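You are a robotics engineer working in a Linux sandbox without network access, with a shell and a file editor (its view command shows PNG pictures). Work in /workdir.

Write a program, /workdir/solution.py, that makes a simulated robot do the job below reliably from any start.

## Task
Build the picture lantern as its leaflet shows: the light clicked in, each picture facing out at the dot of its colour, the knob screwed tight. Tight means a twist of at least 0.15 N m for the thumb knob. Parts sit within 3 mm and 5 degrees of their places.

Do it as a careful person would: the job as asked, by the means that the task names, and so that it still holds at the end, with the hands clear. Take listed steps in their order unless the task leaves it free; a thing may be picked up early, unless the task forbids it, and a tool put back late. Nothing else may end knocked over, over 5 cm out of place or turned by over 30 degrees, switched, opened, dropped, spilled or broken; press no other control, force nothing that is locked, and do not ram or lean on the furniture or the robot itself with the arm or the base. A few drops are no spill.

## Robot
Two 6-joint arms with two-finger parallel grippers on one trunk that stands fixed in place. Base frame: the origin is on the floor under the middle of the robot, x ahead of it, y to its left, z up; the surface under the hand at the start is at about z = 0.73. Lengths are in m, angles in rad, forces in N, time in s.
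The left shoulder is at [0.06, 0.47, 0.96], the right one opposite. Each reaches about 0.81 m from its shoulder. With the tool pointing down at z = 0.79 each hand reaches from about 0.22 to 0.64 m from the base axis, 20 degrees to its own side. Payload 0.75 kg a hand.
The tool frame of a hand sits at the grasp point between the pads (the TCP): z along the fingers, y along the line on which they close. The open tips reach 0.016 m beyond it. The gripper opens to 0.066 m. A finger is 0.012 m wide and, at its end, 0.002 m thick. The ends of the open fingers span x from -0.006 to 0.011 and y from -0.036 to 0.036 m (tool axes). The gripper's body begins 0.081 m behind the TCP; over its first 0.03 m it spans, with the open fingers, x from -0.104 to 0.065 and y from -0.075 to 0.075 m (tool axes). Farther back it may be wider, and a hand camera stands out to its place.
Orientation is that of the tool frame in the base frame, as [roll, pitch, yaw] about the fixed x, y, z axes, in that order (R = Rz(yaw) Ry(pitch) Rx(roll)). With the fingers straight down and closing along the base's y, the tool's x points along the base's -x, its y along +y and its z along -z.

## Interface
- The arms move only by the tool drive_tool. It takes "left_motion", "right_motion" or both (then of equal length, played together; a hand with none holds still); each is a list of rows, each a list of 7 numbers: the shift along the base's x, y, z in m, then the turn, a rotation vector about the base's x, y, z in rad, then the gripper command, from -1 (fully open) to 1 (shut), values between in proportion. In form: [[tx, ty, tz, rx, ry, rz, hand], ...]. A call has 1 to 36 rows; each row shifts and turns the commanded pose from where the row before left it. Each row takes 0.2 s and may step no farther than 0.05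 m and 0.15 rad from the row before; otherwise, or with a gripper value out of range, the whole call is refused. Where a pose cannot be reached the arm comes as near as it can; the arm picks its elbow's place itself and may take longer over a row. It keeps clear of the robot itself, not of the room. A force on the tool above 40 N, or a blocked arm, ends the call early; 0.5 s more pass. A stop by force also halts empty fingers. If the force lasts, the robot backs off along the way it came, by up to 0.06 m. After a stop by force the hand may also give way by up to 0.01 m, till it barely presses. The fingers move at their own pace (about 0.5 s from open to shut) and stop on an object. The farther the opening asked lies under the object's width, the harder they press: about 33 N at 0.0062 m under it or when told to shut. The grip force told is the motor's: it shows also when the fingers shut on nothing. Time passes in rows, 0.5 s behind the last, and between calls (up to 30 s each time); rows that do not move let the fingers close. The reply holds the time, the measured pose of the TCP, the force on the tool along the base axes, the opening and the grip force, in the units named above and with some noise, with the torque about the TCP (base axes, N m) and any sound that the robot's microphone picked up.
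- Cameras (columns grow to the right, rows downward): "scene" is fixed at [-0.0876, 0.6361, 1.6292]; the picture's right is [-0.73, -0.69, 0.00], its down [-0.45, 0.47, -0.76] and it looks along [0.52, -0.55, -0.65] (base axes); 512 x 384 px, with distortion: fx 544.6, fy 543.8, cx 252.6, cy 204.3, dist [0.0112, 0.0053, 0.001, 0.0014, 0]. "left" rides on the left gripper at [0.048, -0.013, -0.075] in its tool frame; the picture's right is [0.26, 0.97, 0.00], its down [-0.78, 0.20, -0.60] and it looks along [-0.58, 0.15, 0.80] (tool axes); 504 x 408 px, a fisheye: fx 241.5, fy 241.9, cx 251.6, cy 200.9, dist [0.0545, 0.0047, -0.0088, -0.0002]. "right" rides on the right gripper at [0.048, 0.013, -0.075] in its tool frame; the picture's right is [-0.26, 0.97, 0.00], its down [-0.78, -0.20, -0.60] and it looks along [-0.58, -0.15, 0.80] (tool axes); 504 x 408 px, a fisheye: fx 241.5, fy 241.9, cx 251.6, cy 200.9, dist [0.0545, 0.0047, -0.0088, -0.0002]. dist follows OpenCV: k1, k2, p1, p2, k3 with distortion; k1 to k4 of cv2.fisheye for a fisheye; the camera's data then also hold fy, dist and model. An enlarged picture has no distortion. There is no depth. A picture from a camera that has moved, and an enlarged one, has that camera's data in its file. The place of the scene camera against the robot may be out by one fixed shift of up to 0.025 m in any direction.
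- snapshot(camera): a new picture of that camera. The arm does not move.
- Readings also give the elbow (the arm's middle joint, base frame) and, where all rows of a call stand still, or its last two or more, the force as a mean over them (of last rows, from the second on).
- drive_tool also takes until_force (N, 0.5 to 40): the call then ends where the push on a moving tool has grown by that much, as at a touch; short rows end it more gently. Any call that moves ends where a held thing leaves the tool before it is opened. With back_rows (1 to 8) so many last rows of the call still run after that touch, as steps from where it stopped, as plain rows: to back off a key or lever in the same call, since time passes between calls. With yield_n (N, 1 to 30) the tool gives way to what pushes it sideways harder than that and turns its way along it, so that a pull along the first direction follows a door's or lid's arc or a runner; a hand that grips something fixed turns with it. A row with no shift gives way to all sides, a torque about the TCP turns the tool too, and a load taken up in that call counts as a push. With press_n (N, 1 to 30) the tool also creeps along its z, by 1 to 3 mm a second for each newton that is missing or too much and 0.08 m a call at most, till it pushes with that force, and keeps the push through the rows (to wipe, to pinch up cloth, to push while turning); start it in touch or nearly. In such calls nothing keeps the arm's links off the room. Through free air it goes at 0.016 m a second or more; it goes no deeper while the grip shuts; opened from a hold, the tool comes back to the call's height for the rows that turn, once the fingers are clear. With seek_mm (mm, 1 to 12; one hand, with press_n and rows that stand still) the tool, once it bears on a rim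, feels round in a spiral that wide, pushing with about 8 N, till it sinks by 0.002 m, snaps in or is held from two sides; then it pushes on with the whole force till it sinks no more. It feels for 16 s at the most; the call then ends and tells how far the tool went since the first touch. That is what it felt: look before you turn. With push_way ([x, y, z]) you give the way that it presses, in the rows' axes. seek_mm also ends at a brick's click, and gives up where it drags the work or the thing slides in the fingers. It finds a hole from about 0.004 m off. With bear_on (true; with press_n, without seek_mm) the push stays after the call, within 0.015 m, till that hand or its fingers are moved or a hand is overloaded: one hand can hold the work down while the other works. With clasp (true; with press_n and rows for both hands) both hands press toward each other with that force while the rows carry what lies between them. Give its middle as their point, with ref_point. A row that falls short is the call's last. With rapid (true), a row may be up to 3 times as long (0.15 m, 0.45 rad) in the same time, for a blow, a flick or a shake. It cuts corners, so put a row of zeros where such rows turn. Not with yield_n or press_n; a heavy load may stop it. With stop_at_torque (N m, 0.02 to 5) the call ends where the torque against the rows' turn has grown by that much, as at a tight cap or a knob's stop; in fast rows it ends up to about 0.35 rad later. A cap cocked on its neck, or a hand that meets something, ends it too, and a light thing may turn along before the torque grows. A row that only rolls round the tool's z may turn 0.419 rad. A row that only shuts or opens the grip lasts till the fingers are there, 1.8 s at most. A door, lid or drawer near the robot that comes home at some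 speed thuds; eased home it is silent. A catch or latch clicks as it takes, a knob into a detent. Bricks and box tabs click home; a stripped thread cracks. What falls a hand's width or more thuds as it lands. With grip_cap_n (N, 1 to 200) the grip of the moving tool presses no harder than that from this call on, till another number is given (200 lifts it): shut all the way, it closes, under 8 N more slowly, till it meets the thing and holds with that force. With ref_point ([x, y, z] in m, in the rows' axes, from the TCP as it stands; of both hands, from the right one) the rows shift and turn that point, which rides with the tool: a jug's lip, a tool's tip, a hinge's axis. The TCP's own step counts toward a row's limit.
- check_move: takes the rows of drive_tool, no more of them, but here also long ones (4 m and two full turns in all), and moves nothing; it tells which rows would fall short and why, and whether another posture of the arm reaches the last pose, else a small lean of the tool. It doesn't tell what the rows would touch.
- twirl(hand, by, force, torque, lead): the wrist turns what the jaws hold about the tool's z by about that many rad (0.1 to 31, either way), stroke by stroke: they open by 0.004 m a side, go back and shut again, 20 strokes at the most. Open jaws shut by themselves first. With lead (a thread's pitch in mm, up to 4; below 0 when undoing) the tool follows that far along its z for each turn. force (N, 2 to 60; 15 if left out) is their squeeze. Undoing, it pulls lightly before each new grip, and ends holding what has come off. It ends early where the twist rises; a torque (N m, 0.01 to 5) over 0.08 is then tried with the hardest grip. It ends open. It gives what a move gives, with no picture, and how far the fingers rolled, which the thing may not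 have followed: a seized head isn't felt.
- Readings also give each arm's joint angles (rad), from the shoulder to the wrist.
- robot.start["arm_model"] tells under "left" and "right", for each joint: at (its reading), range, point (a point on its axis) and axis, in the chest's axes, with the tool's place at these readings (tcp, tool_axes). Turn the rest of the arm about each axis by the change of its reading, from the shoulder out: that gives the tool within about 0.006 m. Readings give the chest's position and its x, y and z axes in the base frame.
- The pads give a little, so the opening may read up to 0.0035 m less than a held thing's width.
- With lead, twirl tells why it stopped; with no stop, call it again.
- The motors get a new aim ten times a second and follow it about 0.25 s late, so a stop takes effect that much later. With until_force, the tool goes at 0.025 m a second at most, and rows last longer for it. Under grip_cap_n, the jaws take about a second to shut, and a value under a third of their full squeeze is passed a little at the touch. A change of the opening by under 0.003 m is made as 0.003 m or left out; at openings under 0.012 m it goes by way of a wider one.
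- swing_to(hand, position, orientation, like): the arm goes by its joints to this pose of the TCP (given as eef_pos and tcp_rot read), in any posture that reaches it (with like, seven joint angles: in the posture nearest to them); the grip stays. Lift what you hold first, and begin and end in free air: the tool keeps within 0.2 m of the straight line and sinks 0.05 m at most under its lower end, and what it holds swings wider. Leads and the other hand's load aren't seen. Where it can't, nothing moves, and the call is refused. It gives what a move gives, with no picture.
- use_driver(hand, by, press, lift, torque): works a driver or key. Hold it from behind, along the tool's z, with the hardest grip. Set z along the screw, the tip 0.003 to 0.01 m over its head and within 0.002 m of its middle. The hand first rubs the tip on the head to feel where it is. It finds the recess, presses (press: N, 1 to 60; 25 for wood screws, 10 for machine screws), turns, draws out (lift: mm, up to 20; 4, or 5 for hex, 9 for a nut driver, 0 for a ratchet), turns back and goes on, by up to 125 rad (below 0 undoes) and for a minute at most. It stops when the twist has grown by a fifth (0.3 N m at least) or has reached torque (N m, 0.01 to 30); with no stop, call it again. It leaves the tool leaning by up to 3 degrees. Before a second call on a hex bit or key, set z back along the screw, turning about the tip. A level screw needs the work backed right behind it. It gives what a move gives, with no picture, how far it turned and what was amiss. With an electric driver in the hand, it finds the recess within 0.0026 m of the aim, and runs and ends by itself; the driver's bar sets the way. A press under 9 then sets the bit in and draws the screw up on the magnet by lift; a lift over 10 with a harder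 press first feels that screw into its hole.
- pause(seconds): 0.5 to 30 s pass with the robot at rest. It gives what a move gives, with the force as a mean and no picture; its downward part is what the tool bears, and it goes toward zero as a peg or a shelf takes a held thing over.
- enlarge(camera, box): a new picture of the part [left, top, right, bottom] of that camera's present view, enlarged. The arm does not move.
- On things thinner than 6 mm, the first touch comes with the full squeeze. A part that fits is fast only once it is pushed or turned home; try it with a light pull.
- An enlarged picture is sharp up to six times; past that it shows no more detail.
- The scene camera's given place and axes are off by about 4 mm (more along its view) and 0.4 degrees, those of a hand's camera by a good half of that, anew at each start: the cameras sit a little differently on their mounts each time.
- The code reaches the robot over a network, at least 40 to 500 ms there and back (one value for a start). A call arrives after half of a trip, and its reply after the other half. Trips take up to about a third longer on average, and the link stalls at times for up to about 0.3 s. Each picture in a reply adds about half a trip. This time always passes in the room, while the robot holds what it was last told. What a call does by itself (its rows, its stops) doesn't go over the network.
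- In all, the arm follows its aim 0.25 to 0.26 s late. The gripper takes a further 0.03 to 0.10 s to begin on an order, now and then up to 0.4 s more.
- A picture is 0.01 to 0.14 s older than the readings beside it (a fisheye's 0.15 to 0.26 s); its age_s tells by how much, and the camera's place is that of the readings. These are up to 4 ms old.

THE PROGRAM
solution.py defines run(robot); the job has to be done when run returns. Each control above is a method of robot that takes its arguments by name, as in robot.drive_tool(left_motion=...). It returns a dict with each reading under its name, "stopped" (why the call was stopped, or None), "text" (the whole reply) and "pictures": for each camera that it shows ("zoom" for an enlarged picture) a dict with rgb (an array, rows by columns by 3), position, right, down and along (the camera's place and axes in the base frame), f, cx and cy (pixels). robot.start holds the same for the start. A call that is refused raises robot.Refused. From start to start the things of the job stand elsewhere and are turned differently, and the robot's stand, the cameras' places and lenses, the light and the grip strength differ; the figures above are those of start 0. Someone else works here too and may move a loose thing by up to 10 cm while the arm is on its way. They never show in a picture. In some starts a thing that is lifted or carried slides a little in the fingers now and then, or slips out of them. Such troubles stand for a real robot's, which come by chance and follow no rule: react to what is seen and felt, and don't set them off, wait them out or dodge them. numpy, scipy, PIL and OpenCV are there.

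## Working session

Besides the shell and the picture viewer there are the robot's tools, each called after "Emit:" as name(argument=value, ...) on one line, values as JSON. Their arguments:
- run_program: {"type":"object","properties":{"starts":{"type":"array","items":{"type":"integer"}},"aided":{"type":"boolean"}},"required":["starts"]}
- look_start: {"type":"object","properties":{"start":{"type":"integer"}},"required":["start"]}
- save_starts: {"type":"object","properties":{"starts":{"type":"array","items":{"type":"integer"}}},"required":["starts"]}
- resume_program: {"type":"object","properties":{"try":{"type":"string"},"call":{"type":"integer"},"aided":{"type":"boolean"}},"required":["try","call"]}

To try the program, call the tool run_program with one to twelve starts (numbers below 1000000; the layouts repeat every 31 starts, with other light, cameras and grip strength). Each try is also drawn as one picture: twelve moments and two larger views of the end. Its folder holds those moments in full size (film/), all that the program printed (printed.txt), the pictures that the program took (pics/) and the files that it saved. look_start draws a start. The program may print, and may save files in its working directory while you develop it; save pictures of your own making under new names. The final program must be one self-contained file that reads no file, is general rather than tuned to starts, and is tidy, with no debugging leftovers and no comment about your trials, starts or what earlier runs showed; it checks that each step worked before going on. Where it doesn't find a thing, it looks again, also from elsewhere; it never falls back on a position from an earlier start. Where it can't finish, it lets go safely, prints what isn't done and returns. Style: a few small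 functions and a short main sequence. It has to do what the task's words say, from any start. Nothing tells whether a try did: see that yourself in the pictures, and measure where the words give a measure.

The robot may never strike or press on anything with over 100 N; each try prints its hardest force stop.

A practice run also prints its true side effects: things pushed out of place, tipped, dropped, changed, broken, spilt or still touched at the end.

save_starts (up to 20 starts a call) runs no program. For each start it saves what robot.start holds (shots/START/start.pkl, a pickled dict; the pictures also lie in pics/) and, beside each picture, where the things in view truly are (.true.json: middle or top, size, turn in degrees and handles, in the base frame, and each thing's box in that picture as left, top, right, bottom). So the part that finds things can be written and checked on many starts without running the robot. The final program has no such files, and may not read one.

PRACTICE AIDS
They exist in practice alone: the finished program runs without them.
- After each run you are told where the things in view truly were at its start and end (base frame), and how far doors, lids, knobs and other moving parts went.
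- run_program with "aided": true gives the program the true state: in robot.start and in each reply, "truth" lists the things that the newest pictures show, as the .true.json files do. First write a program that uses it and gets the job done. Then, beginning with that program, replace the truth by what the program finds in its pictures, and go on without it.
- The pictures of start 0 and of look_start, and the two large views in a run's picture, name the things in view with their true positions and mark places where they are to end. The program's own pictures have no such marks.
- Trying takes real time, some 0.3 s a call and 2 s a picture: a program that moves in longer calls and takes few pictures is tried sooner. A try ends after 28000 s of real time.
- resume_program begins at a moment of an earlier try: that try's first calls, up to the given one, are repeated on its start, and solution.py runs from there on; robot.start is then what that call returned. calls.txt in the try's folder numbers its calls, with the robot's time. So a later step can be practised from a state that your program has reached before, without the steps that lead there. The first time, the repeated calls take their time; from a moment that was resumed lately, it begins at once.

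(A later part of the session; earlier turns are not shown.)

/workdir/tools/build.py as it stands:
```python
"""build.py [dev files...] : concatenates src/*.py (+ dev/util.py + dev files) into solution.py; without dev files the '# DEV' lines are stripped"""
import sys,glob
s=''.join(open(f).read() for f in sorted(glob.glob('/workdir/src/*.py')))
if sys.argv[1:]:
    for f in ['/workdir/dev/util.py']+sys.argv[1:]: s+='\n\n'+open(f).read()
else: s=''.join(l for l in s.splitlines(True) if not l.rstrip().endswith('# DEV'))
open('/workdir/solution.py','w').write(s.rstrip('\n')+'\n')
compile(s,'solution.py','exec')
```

```bash
cd /workdir && cat src/e_kinds.py src/f_bench.py src/g_skills.py
```

```text
# ---------------------------------------------------------------- what is known of the parts

TABLE, BOARD = 0.73, 0.017
WORKPLACE = np.array([0.285, 0.025, TABLE])
STAND = Thing("stand", shape=box((-200, -700, 600), (177, 700, 842)))
TOP = Thing("table", shape=box((190, -900, 600), (900, 900, 730)))
LEAFLET = Thing("leaflet", shape=Shape(20).solid(square((100, 400), 730, (800, 0)), square((40, 400), 1010, (860, 0))))
IN_RACK = ([("post", pose(np.array([-70, y, 5]) * MM)) for y in (-90, -30, 30, 90)]
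           + [("panel", pose(np.array([x, y, 5]) * MM, rot(np.pi * Z))) for x in (0, 72.5) for y in (-60, 60)])
SHAPES["kit"] = functools.reduce(lambda kit, part: kit.add(SHAPES[part[0]], part[1]), IN_RACK, Shape().add(SHAPES["rack"]))

# how many turns about z look alike; the tilts it may rest in; where it is gripped, its width there, the greatest lean of the grip
Kind = collections.namedtuple("Kind", "turns tilts point width lean", defaults=(None,) * 3)
KINDS = {
    "kit": Kind(1, (0,)), "rack": Kind(2, (0,)), "tray": Kind(2, (0,)),
    "base": Kind(4, (0,), (48.7, 0, 21.5), 52.6, 50), "post": Kind(4, (0, 90), (0, 0, 68), 18, 120),
    "panel": Kind(2, (0,), (0, 0, 58), 3, 40), "plate": Kind(4, (0, 10), (0, 0, 17), 24, 50),
    "roof": Kind(4, (0, 10), (0, 0, 30.5), 32, 50), "light": Kind(360, (0, 90, 180), (0, 0, 19.5), 44, 180),
    "globe": Kind(360, (0, 40, 90, 180), (0, 0, 21), 39, 180), "knob": Kind(360, (0, 45, 90, 180), (0, 0, 7.5), 27, 180),
}

# size of a patch (mm), and its least and greatest redness, yellowness and brightness
PAINTS = {
    "base": (130, (0.15, 0.26, -0.4), (0.7, 0.9, 1)), "tray": (200, (0.08, 0.13, -0.6), (0.3, 0.4, 0.4)),
    "kit": (150, (-9, -0.25, -1.5), (-0.35, 0.25, 0.1)), "post": (25, (-9, -0.25, -1.5), (-0.35, 0.25, 0.1)),
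    "plate": (100, (-0.1, -0.1, 0.2), (0.14, 0.28, 1)), "roof": (100, (-9, -0.25, -0.3), (-0.25, 0.25, 1)),
    "light": (44, (-0.3, -0.3, -9), (0.3, 0.3, -0.45)), "globe": (38, (-0.1, -0.05, 0.1), (0.14, 0.3, 1)),
    "knob": (26, (-0.1, 0.42, -2), (0.8, 9, 1)),
}
HUES = {"orange": (0.6, 0.8), "green": (-0.65, 0.75), "purple": (0.5, -0.85), "blue": (-0.75, -0.65)}


def alike(kind, T, most=360):
    """All poses that look like this one."""
    count = min(KINDS[kind].turns, most)
    turns = np.tile(np.eye(4), (count, 1, 1))
    turns[:, :3, :3] = spin(Z, np.arange(count) * 2 * np.pi / count)
    return T @ turns


def likest(kind, T, reference):
    poses = alike(kind, T)
    return poses[np.einsum("nij,ij->n", poses[:, :3, :3], reference[:3, :3]).argmax()]


def resting(kind, spot, angle, heading, spun=0.0, level=TABLE):
    """The pose of a thing with its middle over a spot, tipped by an angle toward a heading."""
    shape, R = SHAPES[kind], rot(heading * Z) @ rot(angle * Y) @ rot((spun - heading * (angle < 1)) * Z)
    return pose([*(spot[:2] - (R @ shape.middle)[:2]), level - (shape.corners @ R[2]).min()], R)


def attitudes(kind, spot):
    """The poses in which a thing may be found at a spot."""
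    turns, poses = KINDS[kind].turns, []
    for angle in KINDS[kind].tilts:
        headings = [0] if angle % 180 == 0 else range(0, 360, 90 if angle < 20 else 10 if kind == "post" else 24)
        spins = range(0, 360 // turns, 9) if angle < 20 else [0]
        poses += [resting(kind, spot, *np.radians([angle, heading, spun])) for heading in headings for spun in spins]
    return poses


def tints(view, points):
    """Redness, yellowness and brightness where these points show."""
    r, g, b = np.moveaxis(np.log((view.sample(view.project(points)) + 4) / view.arm.grey), -1, 0)
    return np.stack([r - g, g - b, g], -1)


def painted(view, kind, points):
    shades = tints(view, points)
    return ((shades > PAINTS[kind][1]) & (shades < PAINTS[kind][2])).all(-1)


def spots(view, kind, others):
    """Places on the table where the picture has a patch of this kind's colour and size."""
    step, height = 0.004, TABLE + SHAPES[kind].middle[2] + BOARD / 2
    grid = np.stack(np.meshgrid(np.arange(0.2, 0.65 + SHAPES[kind].radius, step), np.arange(-0.62, 0.62, step), [height]), -1)[:, :, 0]
    mask = painted(view, kind, grid) & (norm(grid - view.pose[:3, 3], axis=2) < 0.5)
    mask[mask] = view.shows(grid[mask], others)
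    size = round(PAINTS[kind][0] * MM / step)
    inner, outer = (cv2.blur(mask.astype(np.float32), (n, n)) for n in (size, 2 * size))
    score, found = inner - 0.8 * outer, []
    while len(found) < 3 and score.max() > 0.07:
        found.append(grid.reshape(-1, 3)[score.argmax()])
        score[norm(grid - found[-1], axis=2) < PAINTS[kind][0] * MM] = 0
    return found


def paint_share(view, thing, others):
    """How much of the thing shows its kind's colour."""
    points = outline(view, thing, others)[0]
    if len(points) < 10:
        return 0.0
    return painted(view, thing.kind, carry(thing.pose, 0.8 * points + 0.2 * thing.shape.middle)[None]).mean()


def shade(views, points, others):
    """The usual tint of these points where they show; grey if they never do."""
    found = np.concatenate([tints(view, points[None])[0, view.shows(points, others)] for view in views])
    return np.median(found, 0) if len(found) else np.zeros(3)


def colour_names(shades):
    """The four colours, matched to four measured tints."""
    hues = unit(np.array(shades)[:, :2])
    return max(itertools.permutations(HUES), key=lambda names: sum(hue @ HUES[name] for hue, name in zip(hues, names)))


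# ---------------------------------------------------------------- the bench: finding things and getting about

GOOD = 0.72


class Bench:
    """The two arms and all things that have been found."""

    def __init__(self, robot):
        self.arms = self.left, self.right = Arm(robot, "left"), Arm(robot, "right")
        self.things, self.panels, self.reserved, self.mismatch = [], {}, [WORKPLACE], np.eye(4)
        self.base = self.rack = self.rack_home = self.dots = self.worker = None

    def all(self, kind):
        return [thing for thing in self.things if thing.kind == kind]

    def partner(self, arm):
        return self.right if arm is self.left else self.left

    def nearer(self, point):
        """The free arm that is nearest to a point."""
        return min(self.arms, key=lambda arm: (arm.held is not None, norm(point - arm.shoulder)))

    def obstacles(self, *but):
        return [thing for thing in self.things if thing not in but] + [STAND, TOP]

    def gaps(self, arm, T, obstacles):
        bodies = [(arm.hand.shape, T)] + ([(arm.held.shape, T @ arm.held.local)] if arm.held else [])
        return np.array([min(thing.gap(*body) for body in bodies) for thing in obstacles])

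    def route(self, arm, goal):
        """Joint angles of the corners of the lowest way to the goal: straight up, across with room to spare, and straight down."""
        obstacles = self.obstacles(arm.held) + [LEAFLET, self.partner(arm).hand]
        near = [np.minimum(0.02, self.gaps(arm, T, obstacles) - 0.004) for T in (arm.pose, goal)]

        def free(corners, need):
            return all((self.gaps(arm, arm.forward(q), obstacles) >= need).all() for q in (*corners, *sweep(corners, 0.025)))

        for room, home, height in itertools.product((0.035, 0.02, np.minimum(*near)), ([], [arm.home]), (0, 0.86, 0.92, 0.98, 1.04, 1.1)):
            first, last = (raised(T, max(0, height - T[2, 3])) for T in (arm.pose, goal))
            corners = [arm.q] + [arm.inverse(T).clip(LOWEST, HIGHEST) for T in (first, *home, last, goal)]
            if free(corners[1:-1], room) and free(corners[:2], near[0]) and free(corners[-2:], near[1]):
                log("route", np.max(room), len(home), height) if np.max(room) < 0.03 else 0  # DEV
                return corners

    def travel(self, arm, goal):
        """Go round everything to the goal; the other hand makes way if it has to."""
        other = self.partner(arm)
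        corners = self.gaps(arm, goal, [other.hand])[0] > 0.02 and self.route(arm, goal)
        if not corners and goal is not arm.home:
            self.travel(other, other.home)
            corners = self.route(arm, goal)
        if not corners:
            log("NO ROUTE")  # DEV
            corners = [arm.inverse(T).clip(LOWEST, HIGHEST) for T in (arm.pose, raised(arm.pose, 0.1), arm.home, raised(goal, 0.1), goal)]
        path = sweep(corners)
        if len(path) > 9:
            arm.follow(path[:-3])
            path = path[-3:]
        arm.follow(path)
        note_travel(arm, goal)  # DEV

    def viewpoints(self, arm, target, distances, headings=(0, 0.5, -0.5, 1, -1), leans=(0.3, 0.1, 0.5, 0.7), rolls=(0,)):
        """Poses from which the hand camera has a clear view of the target."""
        ahead, others = bearing(target - arm.shoulder), self.obstacles(arm.held) + [LEAFLET]
        for distance, heading, lean, roll in itertools.product(distances, headings, leans, rolls):
            T = arm.facing(target, distance, ahead + heading, lean, roll)
            if arm.ease(T) > 0.08 and self.gaps(arm, T, others).min() > 0.04:
                yield T

    @staticmethod
    def clearest(arm, poses, points, others):
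        """The first of the poses from which about the fewest of these points are hidden."""
        def hidden(T):
            return round(6 * np.any([other.hides((T @ arm.mount)[:3, 3], points) for other in (STAND, *others)], 0).mean())

        return sorted(poses, key=hidden)[:1]

    def spot(self, arm, view, kind):
        """The thing of this kind in a wide picture, checked in an enlarged one."""
        for place in spots(view, kind, self.things):
            reach = SHAPES[kind].radius
            close = arm.picture(place + circle(1.2 * reach / MM + 20, 0) * MM)
            trials = locate([close], Thing(kind), attitudes(kind, place), 0.02 + 0.45 * reach, others=self.things, keep=6)
            for trial in trials:
                whole, paint = exposure(close, trial, self.things), paint_share(view, trial, self.things)
                note_fit("spot", [close], [trial], self.things, whole, paint, trial is trials[0])  # DEV
                if trial.quality > GOOD + 0.1 * (reach < 0.04) and whole > 0.6 and paint > 0.05 and abs(trial.corners[:, 2].min() - 0.74) < 0.04:
                    return trial

    def find(self, kinds, first=()):
        """Look over the table, from more and more places, till one thing of each kind is found."""
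        found = {}
        targets = [(x, y, 0.75) for x, y in ((0.57, 0.28), (0.57, 0.03), (0.57, -0.33), (0.38, -0.14), (0.36, 0.2), (0.36, -0.4))]
        for heading, target in itertools.product((0, 0.7, -0.7), np.array([*first, *targets])):
            arm = self.nearer(target)
            towards = heading - 0.6 * bearing(target - arm.shoulder)
            for T in itertools.islice(self.viewpoints(arm, target, (0.33, 0.4), (towards, heading, 0)), 1):
                arm.open(0.066)
                self.travel(arm, T)
                view = arm.picture()
                for kind in kinds:
                    if kind not in found and (thing := self.spot(arm, view, kind)):
                        found[kind] = thing
                        self.things.append(thing)
            if len(found) == len(kinds):
                return [found[kind] for kind in kinds]
        raise Failure("can't find the " + ", ".join(kind for kind in kinds if kind not in found))

    def views(self, thing):
        """Pictures of a thing from two sides, in which it shows well."""
        arm, middle, views = self.nearer(thing.middle), thing.middle, []
        others = [other for other in self.things if thing not in (other, other.carrier)]
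        distances = 0.17 + thing.shape.radius * 1.3 + np.array([0, 0.06, 0.12])
        arm.open(0.066)
        for side, leans in ((1, (0.6, 0.4, 0.2)), (-1, (0.3, 0.5, 0.1, 0.7))):
            poses = self.viewpoints(arm, middle, distances, side * np.array([0.7, 0.4, 1.1, 0.1]), leans)
            for T in self.clearest(arm, itertools.islice(poses, 16), carry(thing.pose, thing.shape.points[::9]), others):
                self.travel(arm, T)
                views.append(arm.picture(middle + circle(thing.shape.radius / MM + 22, 0) * MM))
        return views

    def inspect(self, thing):
        """Learn a thing's place and attitude; look for it if it is gone. Returns the pictures."""
        for _ in range(3):
            views, guesses = self.views(thing), [thing.pose] + attitudes(thing.kind, thing.middle)
            for best in locate(views, thing, guesses, 0.025, (0.02, 0.2), self.things, 12)[:1] if views else ():
                note_fit("inspect", views, [best], [t for t in self.things if t is not thing])  # DEV
                if best.quality > GOOD - 0.05:
                    thing.pose = raised(likest(thing.kind, best.pose, thing.pose), max(0, TABLE - best.corners[:, 2].min()))
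                    return views
            self.things.remove(thing)
            try:
                found, = self.find([thing.kind], [thing.middle * [1, 1, 0] + 0.75 * Z])
                thing.carrier, thing.pose = None, likest(thing.kind, found.pose, thing.pose)
                self.things.remove(found)
            finally:
                self.things.append(thing)
        raise Failure("can't make out how the " + thing.kind + " lies")


def fit_mount(arm):
    """Find where the camera truly sits on the hand, from the pads at two openings."""
    shifts = []
    for opening in (0.04, 0.066):
        arm.open(opening)
        pads = pad_shape(arm.width)
        view = arm.picture(carry(arm.pose, pads.corners * [1, 1, 0.6]))
        tool, view.blockers = view.pose @ inv(arm.mount), []
        trials = [Thing("pads", tool @ pose(np.array(shift) * 0.002), shape=pads) for shift in itertools.product((1, -1), repeat=3)]
        for trial in trials:
            fit([view], [trial], {trial: (0.004, 0.002)}, (24, 12, 6, 3))
        best = max(trials, key=lambda trial: trial.quality)
        shifts.append((inv(best.pose) @ tool)[:3, 3] * (best.quality > 0.5))
        note_fit("pads", [view], [best], (), shifts[-1] * 1e3)  # DEV
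    arm.mount = pose(np.mean(shifts, 0)) @ arm.mount


def spread_out(arm, poses, count):
    """Those of the poses that differ most in their joint angles, in an order for a short trip."""
    angles, chosen = arm.inverse(np.array(poses)) * [1, 1.5, 1.5, 1, 1, 0.6], [0]
    while len(chosen) < min(count, len(poses)):
        chosen.append(norm(angles[:, None] - angles[chosen], axis=2).min(1).argmax())
    return [poses[i] for i in sorted(chosen, key=lambda i: angles[i, 5])]


def calibrate(bench, base):
    """Learn the errors of both arms' joints from views of the base."""
    sights = []
    for arm in bench.arms:
        poses = list(bench.viewpoints(arm, base.middle, (0.28, 0.38), leans=(0.45, 0.2, 0.75), rolls=(0, 1.3, -1.3)))
        for T in spread_out(arm, poses, 7):
            bench.travel(arm, T)
            view = arm.picture(base.middle + circle(130, 0) * MM)
            guesses = [base.pose @ turned(angle * Z) for angle in (0, 0.07, -0.07, 0.14, -0.14)]
            sights += [(view, inv(view.pose) @ trial.pose) for trial in locate([view], base, guesses, 0.045)[:1] if trial.quality > 0.75]

    def misfit(x):
        place = nudged(level, x[20:])
        bench.left.errors, bench.right.errors = x[:10], x[10:20]
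        misses = [between(place, view.arm.register(view).pose @ seen) / np.repeat([0.001, 0.004], 2 * [3]) for view, seen in sights]
        return np.r_[np.concatenate(misses), x / np.r_[np.tile(np.repeat([0.012, 0.04, 0.02], (3, 3, 4)), 2), 1, 1, 5e-4, 1e-3, 1e-3, 1]]

    level = resting("base", base.middle, 0, 0, bearing(base.pose[:3, 0]))
    solution = least_squares(misfit, np.zeros(26), x_scale=0.01, loss="soft_l1").x
    misses = misfit(solution)[:-26].reshape(-1, 6)
    log("calibration", len(sights), solution * 1e3, misses.std(0))  # DEV
    base.pose = nudged(level, solution[20:])
    for arm in bench.arms:
        arm.renew()
    return all(sum(view.arm is arm and np.abs(miss).max() < 3 for (view, _), miss in zip(sights, misses)) > 4 for arm in bench.arms)


# ---------------------------------------------------------------- taking and placing

def jaw_opening(kind):
    return min(KINDS[kind].width + 24, 66)


def holds(arm, kind):
    """Whether the fingers have stopped at this kind's width."""
    return abs(arm.width / MM - 0.95 * KINDS[kind].width + 0.3) < 1.5 + 0.07 * KINDS[kind].width


def grips(kind, most_lean):
    """Tool poses in a thing's frame; the fingers close along its x or an axis that looks alike."""
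    leans = np.radians([lean for lean in range(-170, 181, 10) if abs(lean) <= min(most_lean, KINDS[kind].lean)])
    poses = [pose(np.array(KINDS[kind].point) * MM, pointing(side * np.pi / 2, lean)) @ pose(-CONTACT)
             for side in ((1,) if KINDS[kind].turns > 4 else (1, -1)) for lean in leans]
    return np.concatenate([alike(kind, np.eye(4), 24) @ grip for grip in poses])


def strain(arm, T, height):
    """How awkward these tool poses are, with the ways up and back from them; endless where out of reach."""
    ease = np.min([arm.ease(near) for near in (T, raised(T, height), backed(T, 0.06))], 0)
    lean = np.pi - tilt(T)
    cost = lean ** 2 + 0.5 * lean + 4 * (0.3 - ease).clip(0) + 0.06 * np.abs(arm.inverse(T)[..., 5])
    return np.where((ease > 0.03) & (lean < 62 * DEG), cost, np.inf)


def plan(bench, thing, goals, height=0.05, most_lean=180, via=()):
    """The easiest arm, grip and goal with which the thing can be taken and brought there, if there is any."""
    if KINDS[thing.kind].turns > 4:
        thing.pose = min(alike(thing.kind, thing.pose), key=lambda T: abs(T[2, 0]))
    options, goals, others = grips(thing.kind, most_lean), np.array(goals), bench.obstacles(thing)
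    stations = [*goals, *via, thing.pose]
    costs = np.array([strain(arm, thing.pose @ options, 0.04) + strain(arm, goals[:, None] @ options, height) for arm in bench.arms])
    hand = hand_shape(round(jaw_opening(thing.kind)))

    @functools.cache
    def free(station, grip):
        T = raised(stations[station] @ options[grip], 0.006)
        return all(other.gap(hand, near) > 0.004 for near in (T, backed(T, 0.04)) for other in others)

    for index in np.argsort(costs, axis=None)[:np.isfinite(costs).sum()]:
        arm, goal, grip = np.unravel_index(index, costs.shape)
        if all(free(station, grip) for station in (*range(len(goals), len(stations)), goal)):
            log("plan", thing.kind, bench.arms[arm].name, costs[arm, goal, grip], 180 - tilt(thing.pose @ options[grip]) / DEG, 180 - tilt(goals[goal] @ options[grip]) / DEG)  # DEV
            return bench.arms[arm], options[grip], goals[goal]


def refit(bench, arm, thing, span=0.012, doubt=(0.004, 0.04), turns=(0,)):
    """Correct the thing's pose from one close look."""
    view = arm.picture(np.concatenate([thing.corners + span * way for way in (X, -X, Y, -Y)]))
    for best in locate([view], thing, [thing.pose @ turned(turn * Z) for turn in turns], span, doubt, bench.things, 1 + len(turns))[:1]:
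        note_fit("refit", [view], [best], [t for t in bench.things if t is not thing], between(thing.pose, best.pose) * 1e3)  # DEV
        if best.quality > 0.55:
            thing.pose = likest(thing.kind, best.pose, thing.pose)
            return
    if thing is not arm.held:
        raise Failure("the " + thing.kind + " isn't where it was")


def grasp(bench, arm, thing, grip):
    arm.open(jaw_opening(thing.kind) * MM)
    bench.travel(arm, backed(thing.pose @ grip, 0.06))
    for back in (0.06, 0.025):
        arm.settle(backed(thing.pose @ grip, back), 0.003)
        refit(bench, arm, thing)
    arm.settle(backed(thing.pose @ grip, 0.008), 0.002)
    arm.settle(thing.pose @ grip, 0.0015)
    log("at grip", between(thing.pose @ grip, arm.pose) * 1e3)  # DEV
    arm.open(0)
    log("shut", arm.width * 1e3, arm.reply[arm.name + "_finger_force"], between(thing.pose @ grip, arm.pose) * 1e3)  # DEV
    if not holds(arm, thing.kind):
        raise Failure("the fingers missed the " + thing.kind)


def pick(bench, arm, thing, grip):
    grasp(bench, arm, thing, grip)
    thing.attach(arm)
    thing.local, arm.held, start = pose(-carry(thing.local @ grip, CONTACT)[1] * Y) @ thing.local, thing, arm.pose
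    arm.slide(raised(start, 0.02), 0.005)
    arm.settle(raised(start, 0.11 if bench.base.gap(thing.shape, raised(thing.pose, -0.02)) < 0.004 else 0.04), 0.005)
    refit(bench, arm, thing, 0.006, (0.002, 0.04))


def let_go(arm, kind):
    if arm.held:
        arm.held.attach(None)
    arm.held = None
    arm.open(min(KINDS[kind].width + 12, 66) * MM)
    arm.slide(backed(arm.pose, 0.012), 0.006)
    arm.slide(backed(arm.pose, 0.04))


def put(bench, arm, goal):
    """Set the held thing down on the table."""
    thing = arm.held
    bench.travel(arm, raised(goal, 0.035) @ inv(thing.local))
    refit(bench, arm, thing, 0.008, (0.002, 0.05))
    arm.settle(raised(goal, 0.01) @ inv(thing.local), 0.002)
    arm.slide(raised(goal, -0.003) @ inv(thing.local), 0.004, learn=False)
    arm.press(thing.middle, 2)
    log("put", between(goal, thing.pose) * 1e3)  # DEV
    let_go(arm, thing.kind)


def free_spots(bench, thing):
    """Places on the table, away from the workplace, with the most room round them."""
    places = [np.array([x, y, TABLE + 0.02]) for x in np.arange(0.27, 0.46, 0.03) for y in np.arange(-0.42, 0.45, 0.04) if y < 0 or x < 0.32]
    others = [other for other in bench.things if other is not thing]

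    def merit(place):
        room = min(other.shape.distance(carry(inv(other.pose), [place])) for other in others)
        return min(room, norm((place - bench.reserved)[:, :2], axis=1).min() - 0.12, 0.08) - 0.03 * norm(place - thing.middle)

    return sorted(places, key=merit, reverse=True)[:12]


def set_aside(bench, thing):
    """Move a thing to a free spot: upright if it can be, else lying so that the next grip can raise it."""
    places, start = free_spots(bench, thing), thing.pose
    upright = [T for place in places[:3] for T in alike(thing.kind, resting(thing.kind, place, 0, 0), 12)]
    choice = thing.kind != "post" and plan(bench, thing, upright)
    for place, turn in itertools.product(places, (0, 0.5, -0.5)):
        if not choice and 90 in KINDS[thing.kind].tilts:
            thing.pose = lying = resting(thing.kind, place, np.pi / 2, bearing(bench.nearer(place).shoulder - place) + turn)
            handy, thing.pose = plan(bench, thing, upright), start
            choice = handy and plan(bench, thing, alike(thing.kind, lying, 12))
    if not choice:
        raise Failure("can't reach the " + thing.kind)
    arm, grip, goal = choice
    pick(bench, arm, thing, grip)
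    put(bench, arm, goal)
    bench.inspect(thing)


def haul(bench, body, part, stops):
    """Slide a body over the table through these poses, gripping a part of it, anew where need be."""
    local = inv(body.pose) @ part.pose
    for count in range(len(stops), 0, -1):
        via = [nudged(A, share * between(A, B)) @ local for A, B in zip([body.pose] + stops, stops[:count])
               for share in np.linspace(0, 1, int(norm(between(A, B)) / 0.015) + 2)]
        if choice := plan(bench, part, via[-1:], 0, via=via):
            break
    else:
        raise Failure("can't get hold of the " + body.kind)
    arm, grip, _ = choice
    grasp(bench, arm, part, grip)
    body.attach(arm)
    try:
        for T in stops[:count]:
            arm.slide(T @ inv(body.local), 0.008, learn=False)
        log("hauled", between(T, body.pose) * 1e3)  # DEV
    finally:
        body.attach(None)
        let_go(arm, part.kind)
    if stops[count:]:
        haul(bench, body, part, stops[count:])
```

```bash
cd /workdir && cat src/h_seat.py src/h_zknob.py
```

```text
# ---------------------------------------------------------------- seating parts on the base

# height of a seated part's foot over the base's underside, and how far it slides home (mm)
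SEATS = {"light": (14, 12), "globe": (39.5, 8), "post": (15, 12), "panel": (26, 90), "plate": (116.3, 8), "roof": (123.3, 28), "knob": (157.3, 9)}
HOVER = 0.025


def depth(thing):
    return SEATS[thing.kind][1] * MM


def seat_pose(kind, side=0):
    at = {"post": (46, 46), "panel": (46, 0)}.get(kind, (0, 0))
    return turned(side * np.pi / 2 * Z) @ pose(np.array([*at, SEATS[kind][0]]) * MM)


def lantern(bench):
    return [bench.base] + [thing for thing in bench.things if thing.carrier is bench.base]


def post_watcher(bench, watcher, mouth, tools, face=None):
    """Bring a hand to where it sees the mouth of a seat, clear of the other hand at these poses and not edge-on to a face."""
    hands = [Thing("hand", T, shape=hand_shape(40)) for T in tools]
    points = np.r_[mouth + circle(8, 4, sides=6) * MM, bench.base.corners[4:] + MM * Z]
    poses = bench.viewpoints(watcher, (mouth + bench.base.middle) / 2, (0.28, 0.33, 0.39), (0, 0.35, -0.35, 0.7, -0.7, 1, -1), (0.75, 0.55))
    poses = [T for T in poses if bench.gaps(watcher, T, hands).min() > 0.04]
    poses = [T for T in poses if face is None or abs(unit((T @ watcher.mount)[:3, 3] - mouth) @ face) > 0.3] or poses
    if not poses:
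        raise Failure("can't watch the seat")
    watcher.open(0.066)
    bench.travel(watcher, bench.clearest(watcher, poses, points, lantern(bench) + hands)[0])
    try:
        refit(bench, watcher, bench.base, 0.02, (0.01, 0.05))
    except Failure:
        bench.inspect(bench.base)
        raise


def whereabouts(bench, arm, thing, view):
    """Where the part should be, and then where it may have slid or swivelled to between the fingers."""
    T, pads = thing.pose, arm.pose @ pose(CONTACT)
    yield T
    swivels = [pads @ turned(angle * Y) @ inv(pads) @ T for angle in np.linspace(-0.5, 0.5, 11)]
    yield from [trial.pose for trial in locate([view], thing, swivels, 0.014, (0.004, 0.05), bench.things)[:2]]


def observe(bench, arm, thing, mouth):
    """Fit the part and the lantern in the pictures of both hands."""
    base, watcher = bench.base, bench.partner(arm)
    near = arm.picture(np.r_[thing.corners, mouth + circle(50, 0) * MM])
    far = watcher.picture(np.r_[thing.corners, base.corners])
    far.blockers.append(arm.hand)
    start, told, fits = base.pose, far.pose, []
    things = [thing] + [part for part in lantern(bench) if part is not thing]
    for thing.pose in whereabouts(bench, arm, thing, far):
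        base.pose, far.pose = start, bench.mismatch @ told
        doubts = {thing: (0.002, 0.03), base: (0.003, 0.02), far: (0.003, 0.01)}
        fit([near, far], things, doubts, (20, 20, 12, 8, 5, 3, 2), bench.things)
        fits.append((thing.quality, base.quality, thing.pose, base.pose, far.pose))
        if thing.quality > 0.75:
            break
    thing.quality, base.quality, thing.pose, base.pose, far.pose = max(fits, key=lambda found: sum(found[:2]))
    bench.mismatch = far.pose @ inv(told)
    note_fit("observe", [near, far], things, bench.things, "mis", (carry(bench.mismatch, mouth) - mouth) * 1e3, [round(f[0], 2) for f in fits])  # DEV
    if thing.quality < 0.45 or base.quality < 0.5:
        raise Failure("lost sight of the " + thing.kind)


def offset(bench, thing, place):
    """Shift and turn from the seat to the part, in the seat's axes."""
    T = inv(bench.base.pose @ place) @ thing.pose
    return between(np.eye(4), likest(thing.kind, T, np.eye(4)))


def tool_over(bench, thing, place, height=0.0):
    """The tool pose that holds the part this high over a place on the base."""
    return likest(thing.kind, bench.base.pose @ raised(place, height), thing.pose) @ inv(thing.local)


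def way_in(bench, arm, place):
    """The part's pose on the base for each height over the mouth of its seat.

    A panel goes in tilted: one corner finds its groove and leans on it, which lines up the other."""
    def stage(end, height):
        shift = np.interp(height / MM, (-7, -5, 1.5, 2.5), (1, 2, 2, -1.5)) * MM
        return raised(place, depth(arm.held) + height) @ pose(end * shift * Y, rot(-end * 5.5 * DEG * X))

    ends = (1, -1) if arm.held.kind == "panel" else (0,)
    return functools.partial(stage, max(ends, key=lambda end: arm.ease(tool_over(bench, arm.held, stage(end, HOVER)))))


def align(bench, arm, stage, mouth):
    """Bring the part to a pose on the base, till the pictures agree with the readings."""
    thing = arm.held
    for _ in range(3):
        arm.slide(tool_over(bench, thing, stage), point=thing.pose[:3, 3])
        before = offset(bench, thing, stage)
        observe(bench, arm, thing, mouth)
        change = offset(bench, thing, stage) - before
        log("align", offset(bench, thing, stage) * 1e3, "change", change * 1e3)  # DEV
        if norm(change * [1, 1, 0.5, 0.02, 0.02, 0.03]) < 0.0015 and norm(before[:2]) < 0.004:
            return


def descend(bench, arm, place, stage, floor, drop):
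    """Inch the part down, through its poses for each height over the mouth; tells whether it got to the floor."""
    thing, heights = arm.held, [1] * 10
    while (height := offset(bench, thing, place)[2] - depth(thing)) > floor:
        log("enter", height * 1e3, offset(bench, thing, stage(height))[[0, 1, 3, 4]] * 1e3)  # DEV
        if height > heights[-10 if height > 0.005 else -4] - 0.0015 or len(heights) > 40:
            return False
        heights.append(height)
        arm.inch(tool_over(bench, thing, stage(height)), thing.pose[:3, 3], drop)
    return True


def enter(bench, arm, place, mouth):
    """Line the part up over its seat and inch it into the mouth."""
    stage, panel = way_in(bench, arm, place), arm.held.kind == "panel"
    align(bench, arm, stage(0.015 if panel else 0.012), mouth)
    descend(bench, arm, place, stage, -0.009 if panel else -0.004, 0.0024)


def in_grooves(bench, panel, place):
    """Whether both lower corners of the panel are in the grooves of the posts."""
    corners = np.outer((1, -1), 0.0405 * Y)
    misses = carry(nudged(np.eye(4), offset(bench, panel, place)), corners) - corners
    log("grooves", misses.ravel() * 1e3)  # DEV
    return (np.abs(misses) < [0.003, 0.0045, depth(panel) - 0.0015]).all()


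def glide(bench, arm, place, mouth):
    """Set the panel upright and let it down the grooves, making sure on the way that it runs in both."""
    panel = arm.held
    for floor in (-0.035, 0.0015 - depth(panel)):
        observe(bench, arm, panel, mouth)
        if not in_grooves(bench, panel, place):
            return
        arm.slide(tool_over(bench, panel, place, offset(bench, panel, place)[2] - 0.004), 0.003, point=panel.pose[:3, 3])
        descend(bench, arm, place, lambda height: raised(place, depth(panel) + height), floor, 0.005)


def sink(bench, arm, place, slack):
    """Lower the part to the bottom of its seat, rubbing it about where it catches."""
    thing, stalls = arm.held, 0
    while (height := offset(bench, thing, place)[2]) > slack and stalls < 3:
        aim = max(-0.002 - 0.002 * stalls, height - (0.007 if height > depth(thing) - 0.014 else 0.012))
        arm.slide(tool_over(bench, thing, place, aim), 0.003, False, thing.pose[:3, 3])
        log("sink", offset(bench, thing, place) * 1e3)  # DEV
        if offset(bench, thing, place)[2] > max(height - 0.0012, slack):
            stalls += 1
            arm.rub(thing.pose[:3, 3], (bench.base.pose @ place)[:3, 3], (1 + 1.5 * stalls) * MM)
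            log("rubbed", offset(bench, thing, place) * 1e3)  # DEV


def bring(bench, arm, place):
    """Carry the held part over its seat, with the other hand watching; returns the seat's mouth."""
    thing, target = arm.held, bench.base.pose @ place
    mouth = carry(target, depth(thing) * Z)
    tools = [raised(target, height) @ inv(thing.local) for height in (0, depth(thing) + HOVER)]
    tools += list(alike("knob", tools[0], 12)) if thing.kind == "knob" else []
    post_watcher(bench, bench.partner(arm), mouth, tools, target[:3, 0] if thing.kind == "panel" else None)
    bench.travel(arm, tools[1])
    refit(bench, arm, thing, 0.006, (0.002, 0.05))
    bench.mismatch = np.eye(4)
    observe(bench, arm, thing, mouth)
    return mouth


def seat(bench, arm, place, slack):
    """Put the held part into its seat, till at most the slack is left, and let go."""
    thing, mouth = arm.held, bring(bench, arm, place)
    for _ in range(5):
        enter(bench, arm, place, mouth)
        if thing.kind == "panel":
            glide(bench, arm, place, mouth)
        else:
            sink(bench, arm, place, slack - 0.001)
        observe(bench, arm, thing, mouth)
        height = offset(bench, thing, place)[2]
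        log("seated?", offset(bench, thing, place) * 1e3)  # DEV
        if height < slack or thing.kind == "panel" and height < 0.008 and in_grooves(bench, thing, place):
            let_go(arm, thing.kind)
            return confirm(bench, arm, thing, place, slack)
        arm.slide(raised(arm.pose, depth(thing) + HOVER - height), 0.004)
    raise Failure("the " + thing.kind + " doesn't go in")


def confirm(bench, arm, thing, place, slack):
    """Check that a part sits in its seat, and count it to the lantern from then on."""
    for _ in range(2):
        thing.pose = likest(thing.kind, bench.base.pose @ place, thing.pose)
        observe(bench, arm, thing, thing.middle)
        miss = offset(bench, thing, place)
        log("released", miss * 1e3)  # DEV
        if miss[2] < slack + 0.0005 and norm(miss[:2]) < 0.003 and norm(miss[3:]) < 0.08 + 0.04 * (thing.shape.radius < 0.04):
            thing.carrier, thing.local = bench.base, place
            return
    thing.attach(None)
    raise Failure("the " + thing.kind + " doesn't sit right")


def fetch(bench, thing, place, most_lean):
    """Take the part in a grip that suits its seat; returns the arm, with the seat as turned for that grip."""
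    for _ in range(4):
        if holder := [arm for arm in bench.arms if arm.held is thing]:
            return holder[0], thing.seat
        if thing.carrier is None:
            bench.inspect(thing)
        seats = place[None] if thing.kind == "panel" else alike(thing.kind, place, 24)
        if choice := plan(bench, thing, bench.base.pose @ seats, depth(thing) + HOVER, most_lean):
            thing.seat = inv(bench.base.pose) @ choice[2]
            pick(bench, choice[0], thing, choice[1])
            return choice[0], thing.seat
        set_aside(bench, thing)
    raise Failure("can't get a good grip on the " + thing.kind)


def poke(bench, arm, point):
    """Set the shut fingertips on a point from above."""
    others = bench.obstacles()
    poses = [pose(point + 0.016 * Z, pointing(bearing(point - arm.shoulder) + turn, lean) @ rot(roll * Z))
             for lean in (0, 0.3, 0.6) for turn in (0, 0.6, -0.6) for roll in (0, 0.8, -0.8, 1.6, -1.6)]
    poses = [raised(T, -0.016) @ pose(-np.array([0.002, 0, 0.016])) for T in poses]
    arm.open(0)
    T = next((T for T in poses if arm.ease(T) > 0.05 and bench.gaps(arm, raised(T, 0.008), others).min() > 0.006), None)
    if T is None:
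        raise Failure("can't reach in to press")
    bench.travel(arm, raised(T, 0.03))
    arm.settle(raised(T, 0.008), 0.002)
    arm.slide(raised(T, -0.002), 0.003, learn=False)


# ---------------------------------------------------------------- screwing the knob

ROOF_TOP, STROKE, TIGHT = 0.034, 2.6, 0.29


def start_knob(bench, knob, roof):
    """Set the knob on the stud and give it a first turn."""
    arm, place = fetch(bench, knob, seat_pose("knob"), 0)
    mouth = bring(bench, arm, place)
    enter(bench, arm, place, mouth)
    observe(bench, arm, knob, mouth)
    miss = offset(bench, knob, place)
    log("on stud", miss * 1e3)  # DEV
    if miss[2] > depth(knob) or norm(miss[:2]) > 0.003:
        raise Failure("the knob misses the stud")
    knob.attach(roof)
    bench.worker, arm.held = arm, None
    arm.roll(STROKE - arm.q[5], knob.middle)
    let_go(arm, "knob")


def gauge(bench, knob, roof):
    """How much of the roof shows under the knob's rim, and how far the roof is twisted on the base."""
    arm, base = bench.worker, Thing("base", bench.base.pose)
    refit(bench, arm, roof, 0.006, turns=(0, 0.1, -0.1, -0.2))
    view = bench.partner(arm).picture(np.r_[knob.corners, base.corners])
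    view.pose, view.blockers = bench.mismatch @ view.pose, view.blockers + [arm.hand]
    others = [thing for thing in bench.things if thing is not bench.base]
    fit([view], [roof], {view: (0.004, 0.01)}, (20, 20, 12, 6, 3, 2), others)
    fit([view], [base], {base: (0.004, 0.04)}, (20, 20, 12, 6, 3, 2), others)
    sides = bearing(carry(inv(roof.pose), view.pose[:3, 3])) + np.r_[-0.8:-0.35:4j, 0.35:0.8:4j]
    rim = (0.0136 * spin(Z, sides) @ X)[:, None] + np.outer(ROOF_TOP + np.arange(-1, 11, 0.1) * MM, Z)
    gap = (np.median((tints(view, carry(roof.pose, rim))[..., 0] < -0.2).sum(1)) * 0.1 - 1) * MM
    knob.local, twist = pose((ROOF_TOP + max(gap, 0)) * Z), between(likest("base", base.pose, roof.pose), roof.pose)[5]
    note_fit("gauge", [view], [roof, knob, base], others, "gap", gap * 1e3, "twist", twist * 1e3, told(arm))  # DEV
    if gap > 0.0098:
        knob.attach(None)
        raise Failure("the knob isn't on the stud")
    return gap, twist


def knob_grip(arm, knob):
    """The tool pose, rolled as the hand is now, that has the middle of the pads on the knob's rim."""
    facing = likest("knob", knob.pose, arm.pose @ turned(np.pi * X))
    return facing @ pose(0.007 * Z, rot(np.pi * X) @ rot(-PADS[0] / (TOOL + PADS[2]) * Y)) @ pose(-PADS)


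def back_off(bench, knob, roof, roll):
    """Let the knob go, roll the hand back over it and look."""
    arm = bench.worker
    arm.open(0.066)
    arm.settle(raised(knob_grip(arm, knob), 0.032), 0.006)
    arm.roll(roll - arm.q[5], arm.pads)
    return gauge(bench, knob, roof)


def clasp(arm, knob, force, lowest):
    """Take the knob by its rim, so that the fingertips stay clear of the roof."""
    grip = knob_grip(arm, knob)
    for _ in range(6):
        arm.open(0.066)
        arm.settle(raised(grip, 0.004), 0.002, arm.pads)
        arm.settle(grip, 0.001, arm.pads)
        arm.relax()
        arm.open(0, force)
        arm.relax()
        at = carry(inv(knob.pose), arm.pads)
        log("clasp", at * 1e3, arm.width * 1e3)  # DEV
        if holds(arm, "knob") and lowest < at[2] < 0.0105 and norm(at[:2]) < 0.003:
            return
    raise Failure("can't get a good grip on the knob")


def stroke(bench, knob, roof):
    """Turn the knob as far as the wrist goes, in a grip too light to strain the lantern; returns the gap before."""
    arm, gap = bench.worker, back_off(bench, knob, roof, -STROKE)[0]
    clasp(arm, knob, 6, 0.003)
    with contextlib.suppress(Failure):
        arm.roll(STROKE - arm.q[5], arm.pads, 0.14 if gap > 0.002 else 0.075, stop_at_torque=0.08)
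    log("stroke", arm.q[5], arm.twist, carry(inv(knob.pose), arm.pads) * 1e3)  # DEV
    return gap


def nudge(arm):
    """Roll the hand a little further; returns the torque that it takes."""
    arm.roll(0.035, arm.pads)
    return arm.twist


def tighten(bench, knob, roof):
    """Bear down on the knob, which steadies the lantern, and turn it in small steps; tells whether it got tight."""
    arm, twists = bench.worker, [0, 0]
    back_off(bench, knob, roof, -1)
    idle = np.mean([nudge(arm) for _ in range(5)])
    clasp(arm, knob, 200, 0.0065)
    arm.press(arm.pads, 7)
    while np.mean(twists[-2:]) < TIGHT and (len(twists) < 12 or np.mean(twists[-4:]) > 0.055) and len(twists) < 40:
        twists.append(nudge(arm) - idle)
    log("tight ", "idle", idle, (np.array(twists) * 100).round(), carry(inv(knob.pose), arm.pads) * 1e3)  # DEV
    bench.partner(arm).picture(np.r_[knob.corners, bench.base.corners]), log("loaded", told(arm))  # DEV
    arm.relax()
    return np.mean(twists[-2:]) >= TIGHT and back_off(bench, knob, roof, 0)[0] < 0.0015


def straighten(bench, knob, roof):
    """Turn back, in a light grip, what the lantern's top has been twisted by."""
    arm = bench.worker
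    for _ in range(4):
        twist = back_off(bench, knob, roof, 0)[1]
        if abs(twist) < 0.06:
            return
        clasp(arm, knob, 6, 0.003)
        arm.roll(twist + 0.02, arm.pads, 0.03)
    raise Failure("the roof stays twisted")
```

```bash
cd /workdir && cat src/d_arm.py; cat tools/b.sh tools/lg.sh dev/t3.py
```

```text
# ---------------------------------------------------------------- arms

UPPER, BEND, FORE, TOOL = 0.3059, 0.1974, 0.300, 0.1997
LOWEST = np.array([-2.9, -1.7, 0.45, -1.9, 0.25, -2.92])
HIGHEST = np.array([2.9, 1.22, 2.9, 1.9, 2.1, 2.92])
DEAD_BAND = np.array([4.5, 13, 8, 2, 1.5, 3]) * 1e-3
STIFFNESS = np.array([43, 150, 120, 10, 37, 10.0])
CONTACT, PADS = np.array([(1.5, 0, 11), (4, 0, 15)]) * MM


class Failure(Exception):
    """A step didn't work."""


def pointing(heading, lean=0.0):
    """Tool axes: fingers down, tipped by lean toward the heading, camera behind."""
    return rot(heading * Z) @ rot((np.pi - lean) * Y)


def spin(axis, angle):
    angle = np.asarray(angle)
    return Rotation.from_rotvec(angle.reshape(-1, 1) * axis).as_matrix().reshape(*angle.shape, 3, 3)


def sweep(corners, pace=0.035):
    """Joint angles on the way through these, each joint turning evenly, with a rest at each corner."""
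    path = []
    for first, last in zip(corners, corners[1:]):
        count = int(np.max(np.abs(last - first) * [0.55, 0.55, 0.45, 0.3, 0.3, 0.27]) / pace) + 1
        path += list(np.linspace(first, last, count + 1)[count < 2 or len(path) < 2:])
    return path


class Arm:
    """Kinematics, calibration and friction-aware motion of one arm."""

    def __init__(self, robot, name):
        self.robot, self.name, start = robot, name, robot.start
        self.shoulder = np.add(start["arm_model"][name]["point"][1], start["chest position"])
        self.errors, self.grip, self.held = np.zeros(10), -1.0, None
        self.note(start)
        self.lens = View(start["pictures"][name])
        self.mount = inv(self.read) @ self.lens.pose
        self.aim = pose(self.read[:3, 3] + 0.008 * Z, pointing(0))
        self.droop, self.way = self.q - self.inverse(self.aim), np.zeros(6)
        self.home = pose([0.29, 0.85 * self.shoulder[1], 1.0], pointing(0))
        table = np.array([[x, y, 0.73] for x in np.arange(0.24, 0.42, 0.02) for y in np.arange(-0.45, 0.5, 0.02)])
        self.register(self.tagged(self.lens))
        colours = self.lens.sample(self.lens.project(table)[None])[0, self.lens.shows(table)]
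        grey = np.median(colours, 0) if len(colours) > 20 else np.ones(3)
        self.grey = 164 * (grey / grey[1]).clip(0.88, 1.12)

    @property
    def hand(self):
        return Thing("hand", self.pose, shape=hand_shape(round(self.width / MM)))

    @property
    def pads(self):
        return carry(self.pose, PADS)

    @property
    def twist(self):
        """The torque with which the hand turns a screw inward, friction included."""
        return -self.pose[:3, 2] @ self.reply[self.name + "_moment"]

    def forward(self, q):
        pitch = q[1] + q[2]
        wrist = UPPER * spin(Y, q[1] + BEND)[:, 2] + FORE * spin(Y, pitch)[:, 2]
        R = spin(Z, q[0]) @ Rotation.from_euler("YZY", [pitch, q[3], q[4]]).as_matrix() @ spin(Z, q[5])
        return pose(self.shoulder + spin(Z, q[0]) @ wrist + TOOL * R[:, 2], R)

    def inverse(self, T):
        """Joint angles for one or many poses; a pose too far away gives the stretched arm."""
        wrist = T[..., :3, 3] - TOOL * T[..., :3, 2] - self.shoulder
        reach = norm(wrist, axis=-1)
        elbow = np.arccos(np.clip((reach ** 2 - UPPER ** 2 - FORE ** 2) / (2 * UPPER * FORE), -1, 1))
        upper = np.arccos(wrist[..., 2] / reach) - np.arctan2(FORE * np.sin(elbow), UPPER + FORE * np.cos(elbow))
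        waist = np.arctan2(wrist[..., 1], wrist[..., 0])
        M = spin(Y, -upper - elbow) @ spin(Z, -waist) @ T[..., :3, :3]
        return np.stack([waist, upper - BEND, elbow + BEND, np.arctan2(M[..., 1, 2], M[..., 0, 2]),
                         np.arccos(M[..., 2, 2].clip(-1, 1)), np.arctan2(M[..., 2, 1], -M[..., 2, 0])], -1)

    def ease(self, T):
        """How far the joints stay from their limits at these poses; below zero they are out of reach."""
        q = self.inverse(np.asarray(T))
        return np.minimum(q - LOWEST, HIGHEST - q).min(-1)

    def correction(self, q, errors):
        """From the pose that is read to the true one: joint offsets and sag under the arm's weight."""
        T = self.forward(q)
        levers = [(self.forward(q + 1e-4 * e)[2, 3] - T[2, 3]) / 1e-4 for e in np.eye(6)[1:5]]
        levers[2:] = np.tanh(np.array(levers[2:]) / 0.06)
        return self.forward(q + errors[:6] + np.r_[0, errors[6:] * levers, 0]) @ inv(T)

    def note(self, reply):
        self.reply, self.width = reply, reply[self.name + "_width"]
        self.angles = np.delete(reply[self.name + "_joint angles"], 2) * ([-1, 1, 1, -1, 1, -1] if self.name == "left" else 1)
        self.stand(pose(reply[self.name + "_eef_pos"], Rotation.from_euler("xyz", reply[self.name + "_tcp_rot"]).as_matrix()))

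    def stand(self, read):
        self.read, self.pose = read, self.correction(self.angles, self.errors) @ read
        self.q = self.inverse(self.pose)

    def renew(self):
        """Take a new calibration into account."""
        before = self.q
        self.stand(self.read)
        self.droop += self.q - before

    def send(self, aims, **options):
        rows = []
        for aim in aims:
            step = between(self.aim, aim)
            count = int(max(norm(step[:3]) / 0.048, norm(step[3:]) / 0.145)) + 1
            rows += [[*(step / count).tolist(), float(self.grip)]] * count
            self.aim = aim
        for first in range(0, len(rows), 36):
            self.note(self.robot.drive_tool(**{self.name + "_motion": rows[first:first + 36]}, **options))
            note_move(self)  # DEV
            if self.reply["stopped"]:
                self.resume()
                raise Failure(self.reply["stopped"])

    def resume(self):
        """After a stop the robot holds the tool where it is."""
        self.aim, self.way = self.forward(self.q - self.droop), np.zeros(6)

    def slopes(self, point):
        """How a point that rides with the tool shifts and turns with each joint."""
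        at = pose(carry(inv(self.pose), point))
        return np.array([between(self.pose @ at, self.forward(self.q + 1e-5 * e) @ at) for e in np.eye(6)]).T / 1e-5

    def follow(self, path, learn=True):
        """Drive through these joint angles, leading each joint by its friction."""
        aims, anchor = [], self.q
        for q in path:
            moves = np.abs(q - anchor) > 0.002
            self.way, anchor = np.where(moves, np.sign(q - anchor), self.way), np.where(moves, q, anchor)
            aims.append(self.forward(q - self.droop + DEAD_BAND * self.way))
        self.send(aims + aims[-1:])
        if learn:
            self.droop += (self.q - path[-1]).clip(-0.06, 0.06)

    def nearest(self, goal, point):
        """Joint angles for a pose; sticky joints that barely have to turn rest, and the wrist places the point."""
        change = self.inverse(goal) - self.q
        free = np.abs(change) > [0.003, 0.003, 0.005, 0, 0, 0]
        slopes = self.slopes(point) * np.array([1, 1, 0.3, 0.04, 0.04, 0.1])[:, None]
        return self.q + free * change + np.linalg.lstsq(slopes * free, slopes @ (change * ~free), rcond=1e-4)[0]

    def slide(self, goal, pace=0.012, learn=True, point=None):
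        """Move the tool along a straight line."""
        step = between(self.pose, goal)
        count = int(max(norm(step[:3]), norm(step[3:]) * 0.15) / pace) + 1
        point = self.pose[:3, 3] if point is None else point
        poses = [nudged(self.pose, step * (i + 1) / count) for i in range(count)]
        self.follow([self.nearest(T, point) if count < 4 else self.inverse(T) for T in poses], learn)

    def settle(self, goal, within=0.0012, point=None):
        """Move to a pose nearby and correct till the point, by default the TCP, is there."""
        at = pose() if point is None else pose(carry(inv(self.pose), point))
        for _ in range(4):
            miss = between(self.pose @ at, goal @ at)
            if norm(miss * [1, 1, 0.6, 0.06, 0.06, 0.06]) < within:
                return
            self.slide(goal, point=(self.pose @ at)[:3, 3])

    def inch(self, goal, point, drop):
        """One small step down, in which the wrist alone steers the point sideways to where the goal has it."""
        at, slopes, before = pose(carry(inv(self.pose), point)), self.slopes(point), self.q
        miss = between(self.pose @ at, goal @ at)
        turn = np.linalg.lstsq(slopes[[0, 1, 5], 3:], 0.6 * miss[[0, 1, 5]], rcond=0.02)[0]
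        self.send([self.forward(self.inverse(raised(self.aim, -drop - slopes[2, 3:] @ turn)) + np.r_[0, 0, 0, turn])] * 2)
        self.way = np.where(np.abs(self.q - before) > 0.004, np.sign(self.q - before), self.way)
        self.droop = self.q - self.inverse(self.aim) + DEAD_BAND * self.way

    def press(self, point, force):
        """Push down at a point that rides with the tool."""
        load = -force * self.slopes(point)[2] / STIFFNESS
        self.follow([self.q + share * load for share in np.linspace(0, 1, int(force / 4) + 2)[1:]], learn=False)

    def rub(self, point, centre, radius, force=2.5):
        """Push down lightly while the wrist leads the point in a spiral round the centre."""
        slopes, shares = self.slopes(point), np.r_[0, np.linspace(0, 1, 33), 0]
        steer = np.r_[np.zeros((3, 2)), inv(slopes[[0, 1, 5], 3:])[:, :2]]
        spiral = (centre - point)[:2] + radius * shares[:, None] * np.c_[np.cos(8 * np.pi * shares), np.sin(8 * np.pi * shares)]
        self.follow(self.q - force * slopes[2] / STIFFNESS + spiral @ steer.T, learn=False)

    def roll(self, angle, point, pace=0.14, **options):
        """Turn the hand, by the wrist alone, about a point between the fingers."""
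        wrist, axis = pose(-TOOL * Z), unit(carry(inv(self.pose), point) + TOOL * Z)
        angles = np.r_[np.linspace(0, angle, int(abs(angle) / pace) + 2)[1:], angle]
        self.send([self.aim @ wrist @ turned(part * axis) @ inv(wrist) for part in angles], **options)

    def relax(self):
        """Stop leading the joints, so that the hand pushes nowhere."""
        self.way = np.zeros(6)
        self.follow([self.q], learn=False)

    def open(self, opening, force=200):
        grip = np.clip(1 - opening / 0.033, -1, 1)
        if grip != self.grip:
            self.grip = grip
            self.send([self.aim] * 4, grip_cap_n=force)

    def picture(self, points=None):
        """What the hand camera sees, enlarged on these points if they are given."""
        self.lens.pose, frame = self.pose @ self.mount, None
        if points is not None:
            pixels = self.lens.project(points).clip(0, self.lens.size)
            half = max(np.ptp(pixels, axis=0).max() / 2 + 8, 45)
            middle = ((pixels.min(0) + pixels.max(0)) / 2).clip(half, self.lens.size - half)
            frame = np.r_[middle - half, middle + half].astype(int).tolist() if half < 135 else None
        reply = self.robot.enlarge(camera=self.name, box=frame) if frame else self.robot.snapshot(camera=self.name)
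        view = self.register(self.tagged(View(reply["pictures"]["zoom" if frame else self.name])))
        note_picture(self, view)  # DEV
        return view

    def tagged(self, view):
        view.arm, view.read, view.angles, view.width = self, self.read, self.angles, self.width
        return view

    def register(self, view):
        """Give a view the pose that follows from the calibration."""
        tool = self.correction(view.angles, self.errors) @ view.read
        view.pose, view.blockers = tool @ self.mount, [Thing("fingers", tool, shape=hand_shape(round(view.width / MM), True)), STAND]
        return view

    def facing(self, target, distance, heading, lean, roll=0.0):
        """The tool pose from which the camera has the target just clear of the fingertips."""
        sight = unit(np.array([-0.24, -4 * self.mount[1, 3], 1]))
        R = pointing(heading, lean) @ rot(roll * sight)
        return pose(target - R @ (distance * sight + self.mount[:3, 3]), R)
#!/bin/bash
# b.sh [last step] : dev build; a resumed run finds its checkpoint by the time
cd /workdir; echo "" > tmp/r.py
[ -n "$1" ] && echo "TODO=TODO[:[n for n,_ in TODO].index('$1')+1]" >> tmp/r.py
python3 tools/build.py dev/t3.py tmp/r.py
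#!/bin/bash
# lg.sh run_dir [skip regex] [first call] [lines]: compact log
awk -v c=${3:-0} '$1+0>=c' /workdir/runs/$1/log.txt | grep -v "^ \|^$\|spot.* q0.[0-6]\|dots\|${2:-at grip}" | sed -E 's/ +/ /g; s/\[ /\[/g; s/ \]/\]/g; s/ at \[[^;]*;//2g; s/ [0-9]+s / /; s/([0-9]\.[0-9])[0-9]([] ])/\1\2/g; s/ (light|globe) q0?\.[0-9][0-9]?//g; s/observe \[[0-9, ]*\]/obs/; s/np.float64//g' | cut -c1-170 | head -${4:-70}
NAMES_="cal find base click globe drag post0 post1 post2 post3 panel0 panel1 panel2 back panel3 plate roof knob".split()
def need(f):
    def g(bench):
        if not insist(bench,f) and f is not return_rack: withdraw(bench); raise Failure('gave up')
    return g
TODO=[(n,need(f)) for n,(_,f) in zip(NAMES_,STEPS)]+[('away',withdraw)]
def run(robot): steps(robot,TODO)
def told(arm):
    t=arm.robot.truth; t=t.get('things',t) if isinstance(t,dict) else t
    try: return ' '.join('%s %.1f/%.1f'%(x['name'].split()[-1],x['centre'][2]*1e3,x['yaw']) for x in t if x['name'].split()[-1] in('knob','roof','plate','base'))
    except Exception as e: return repr(e)+str(t)[:200]
```

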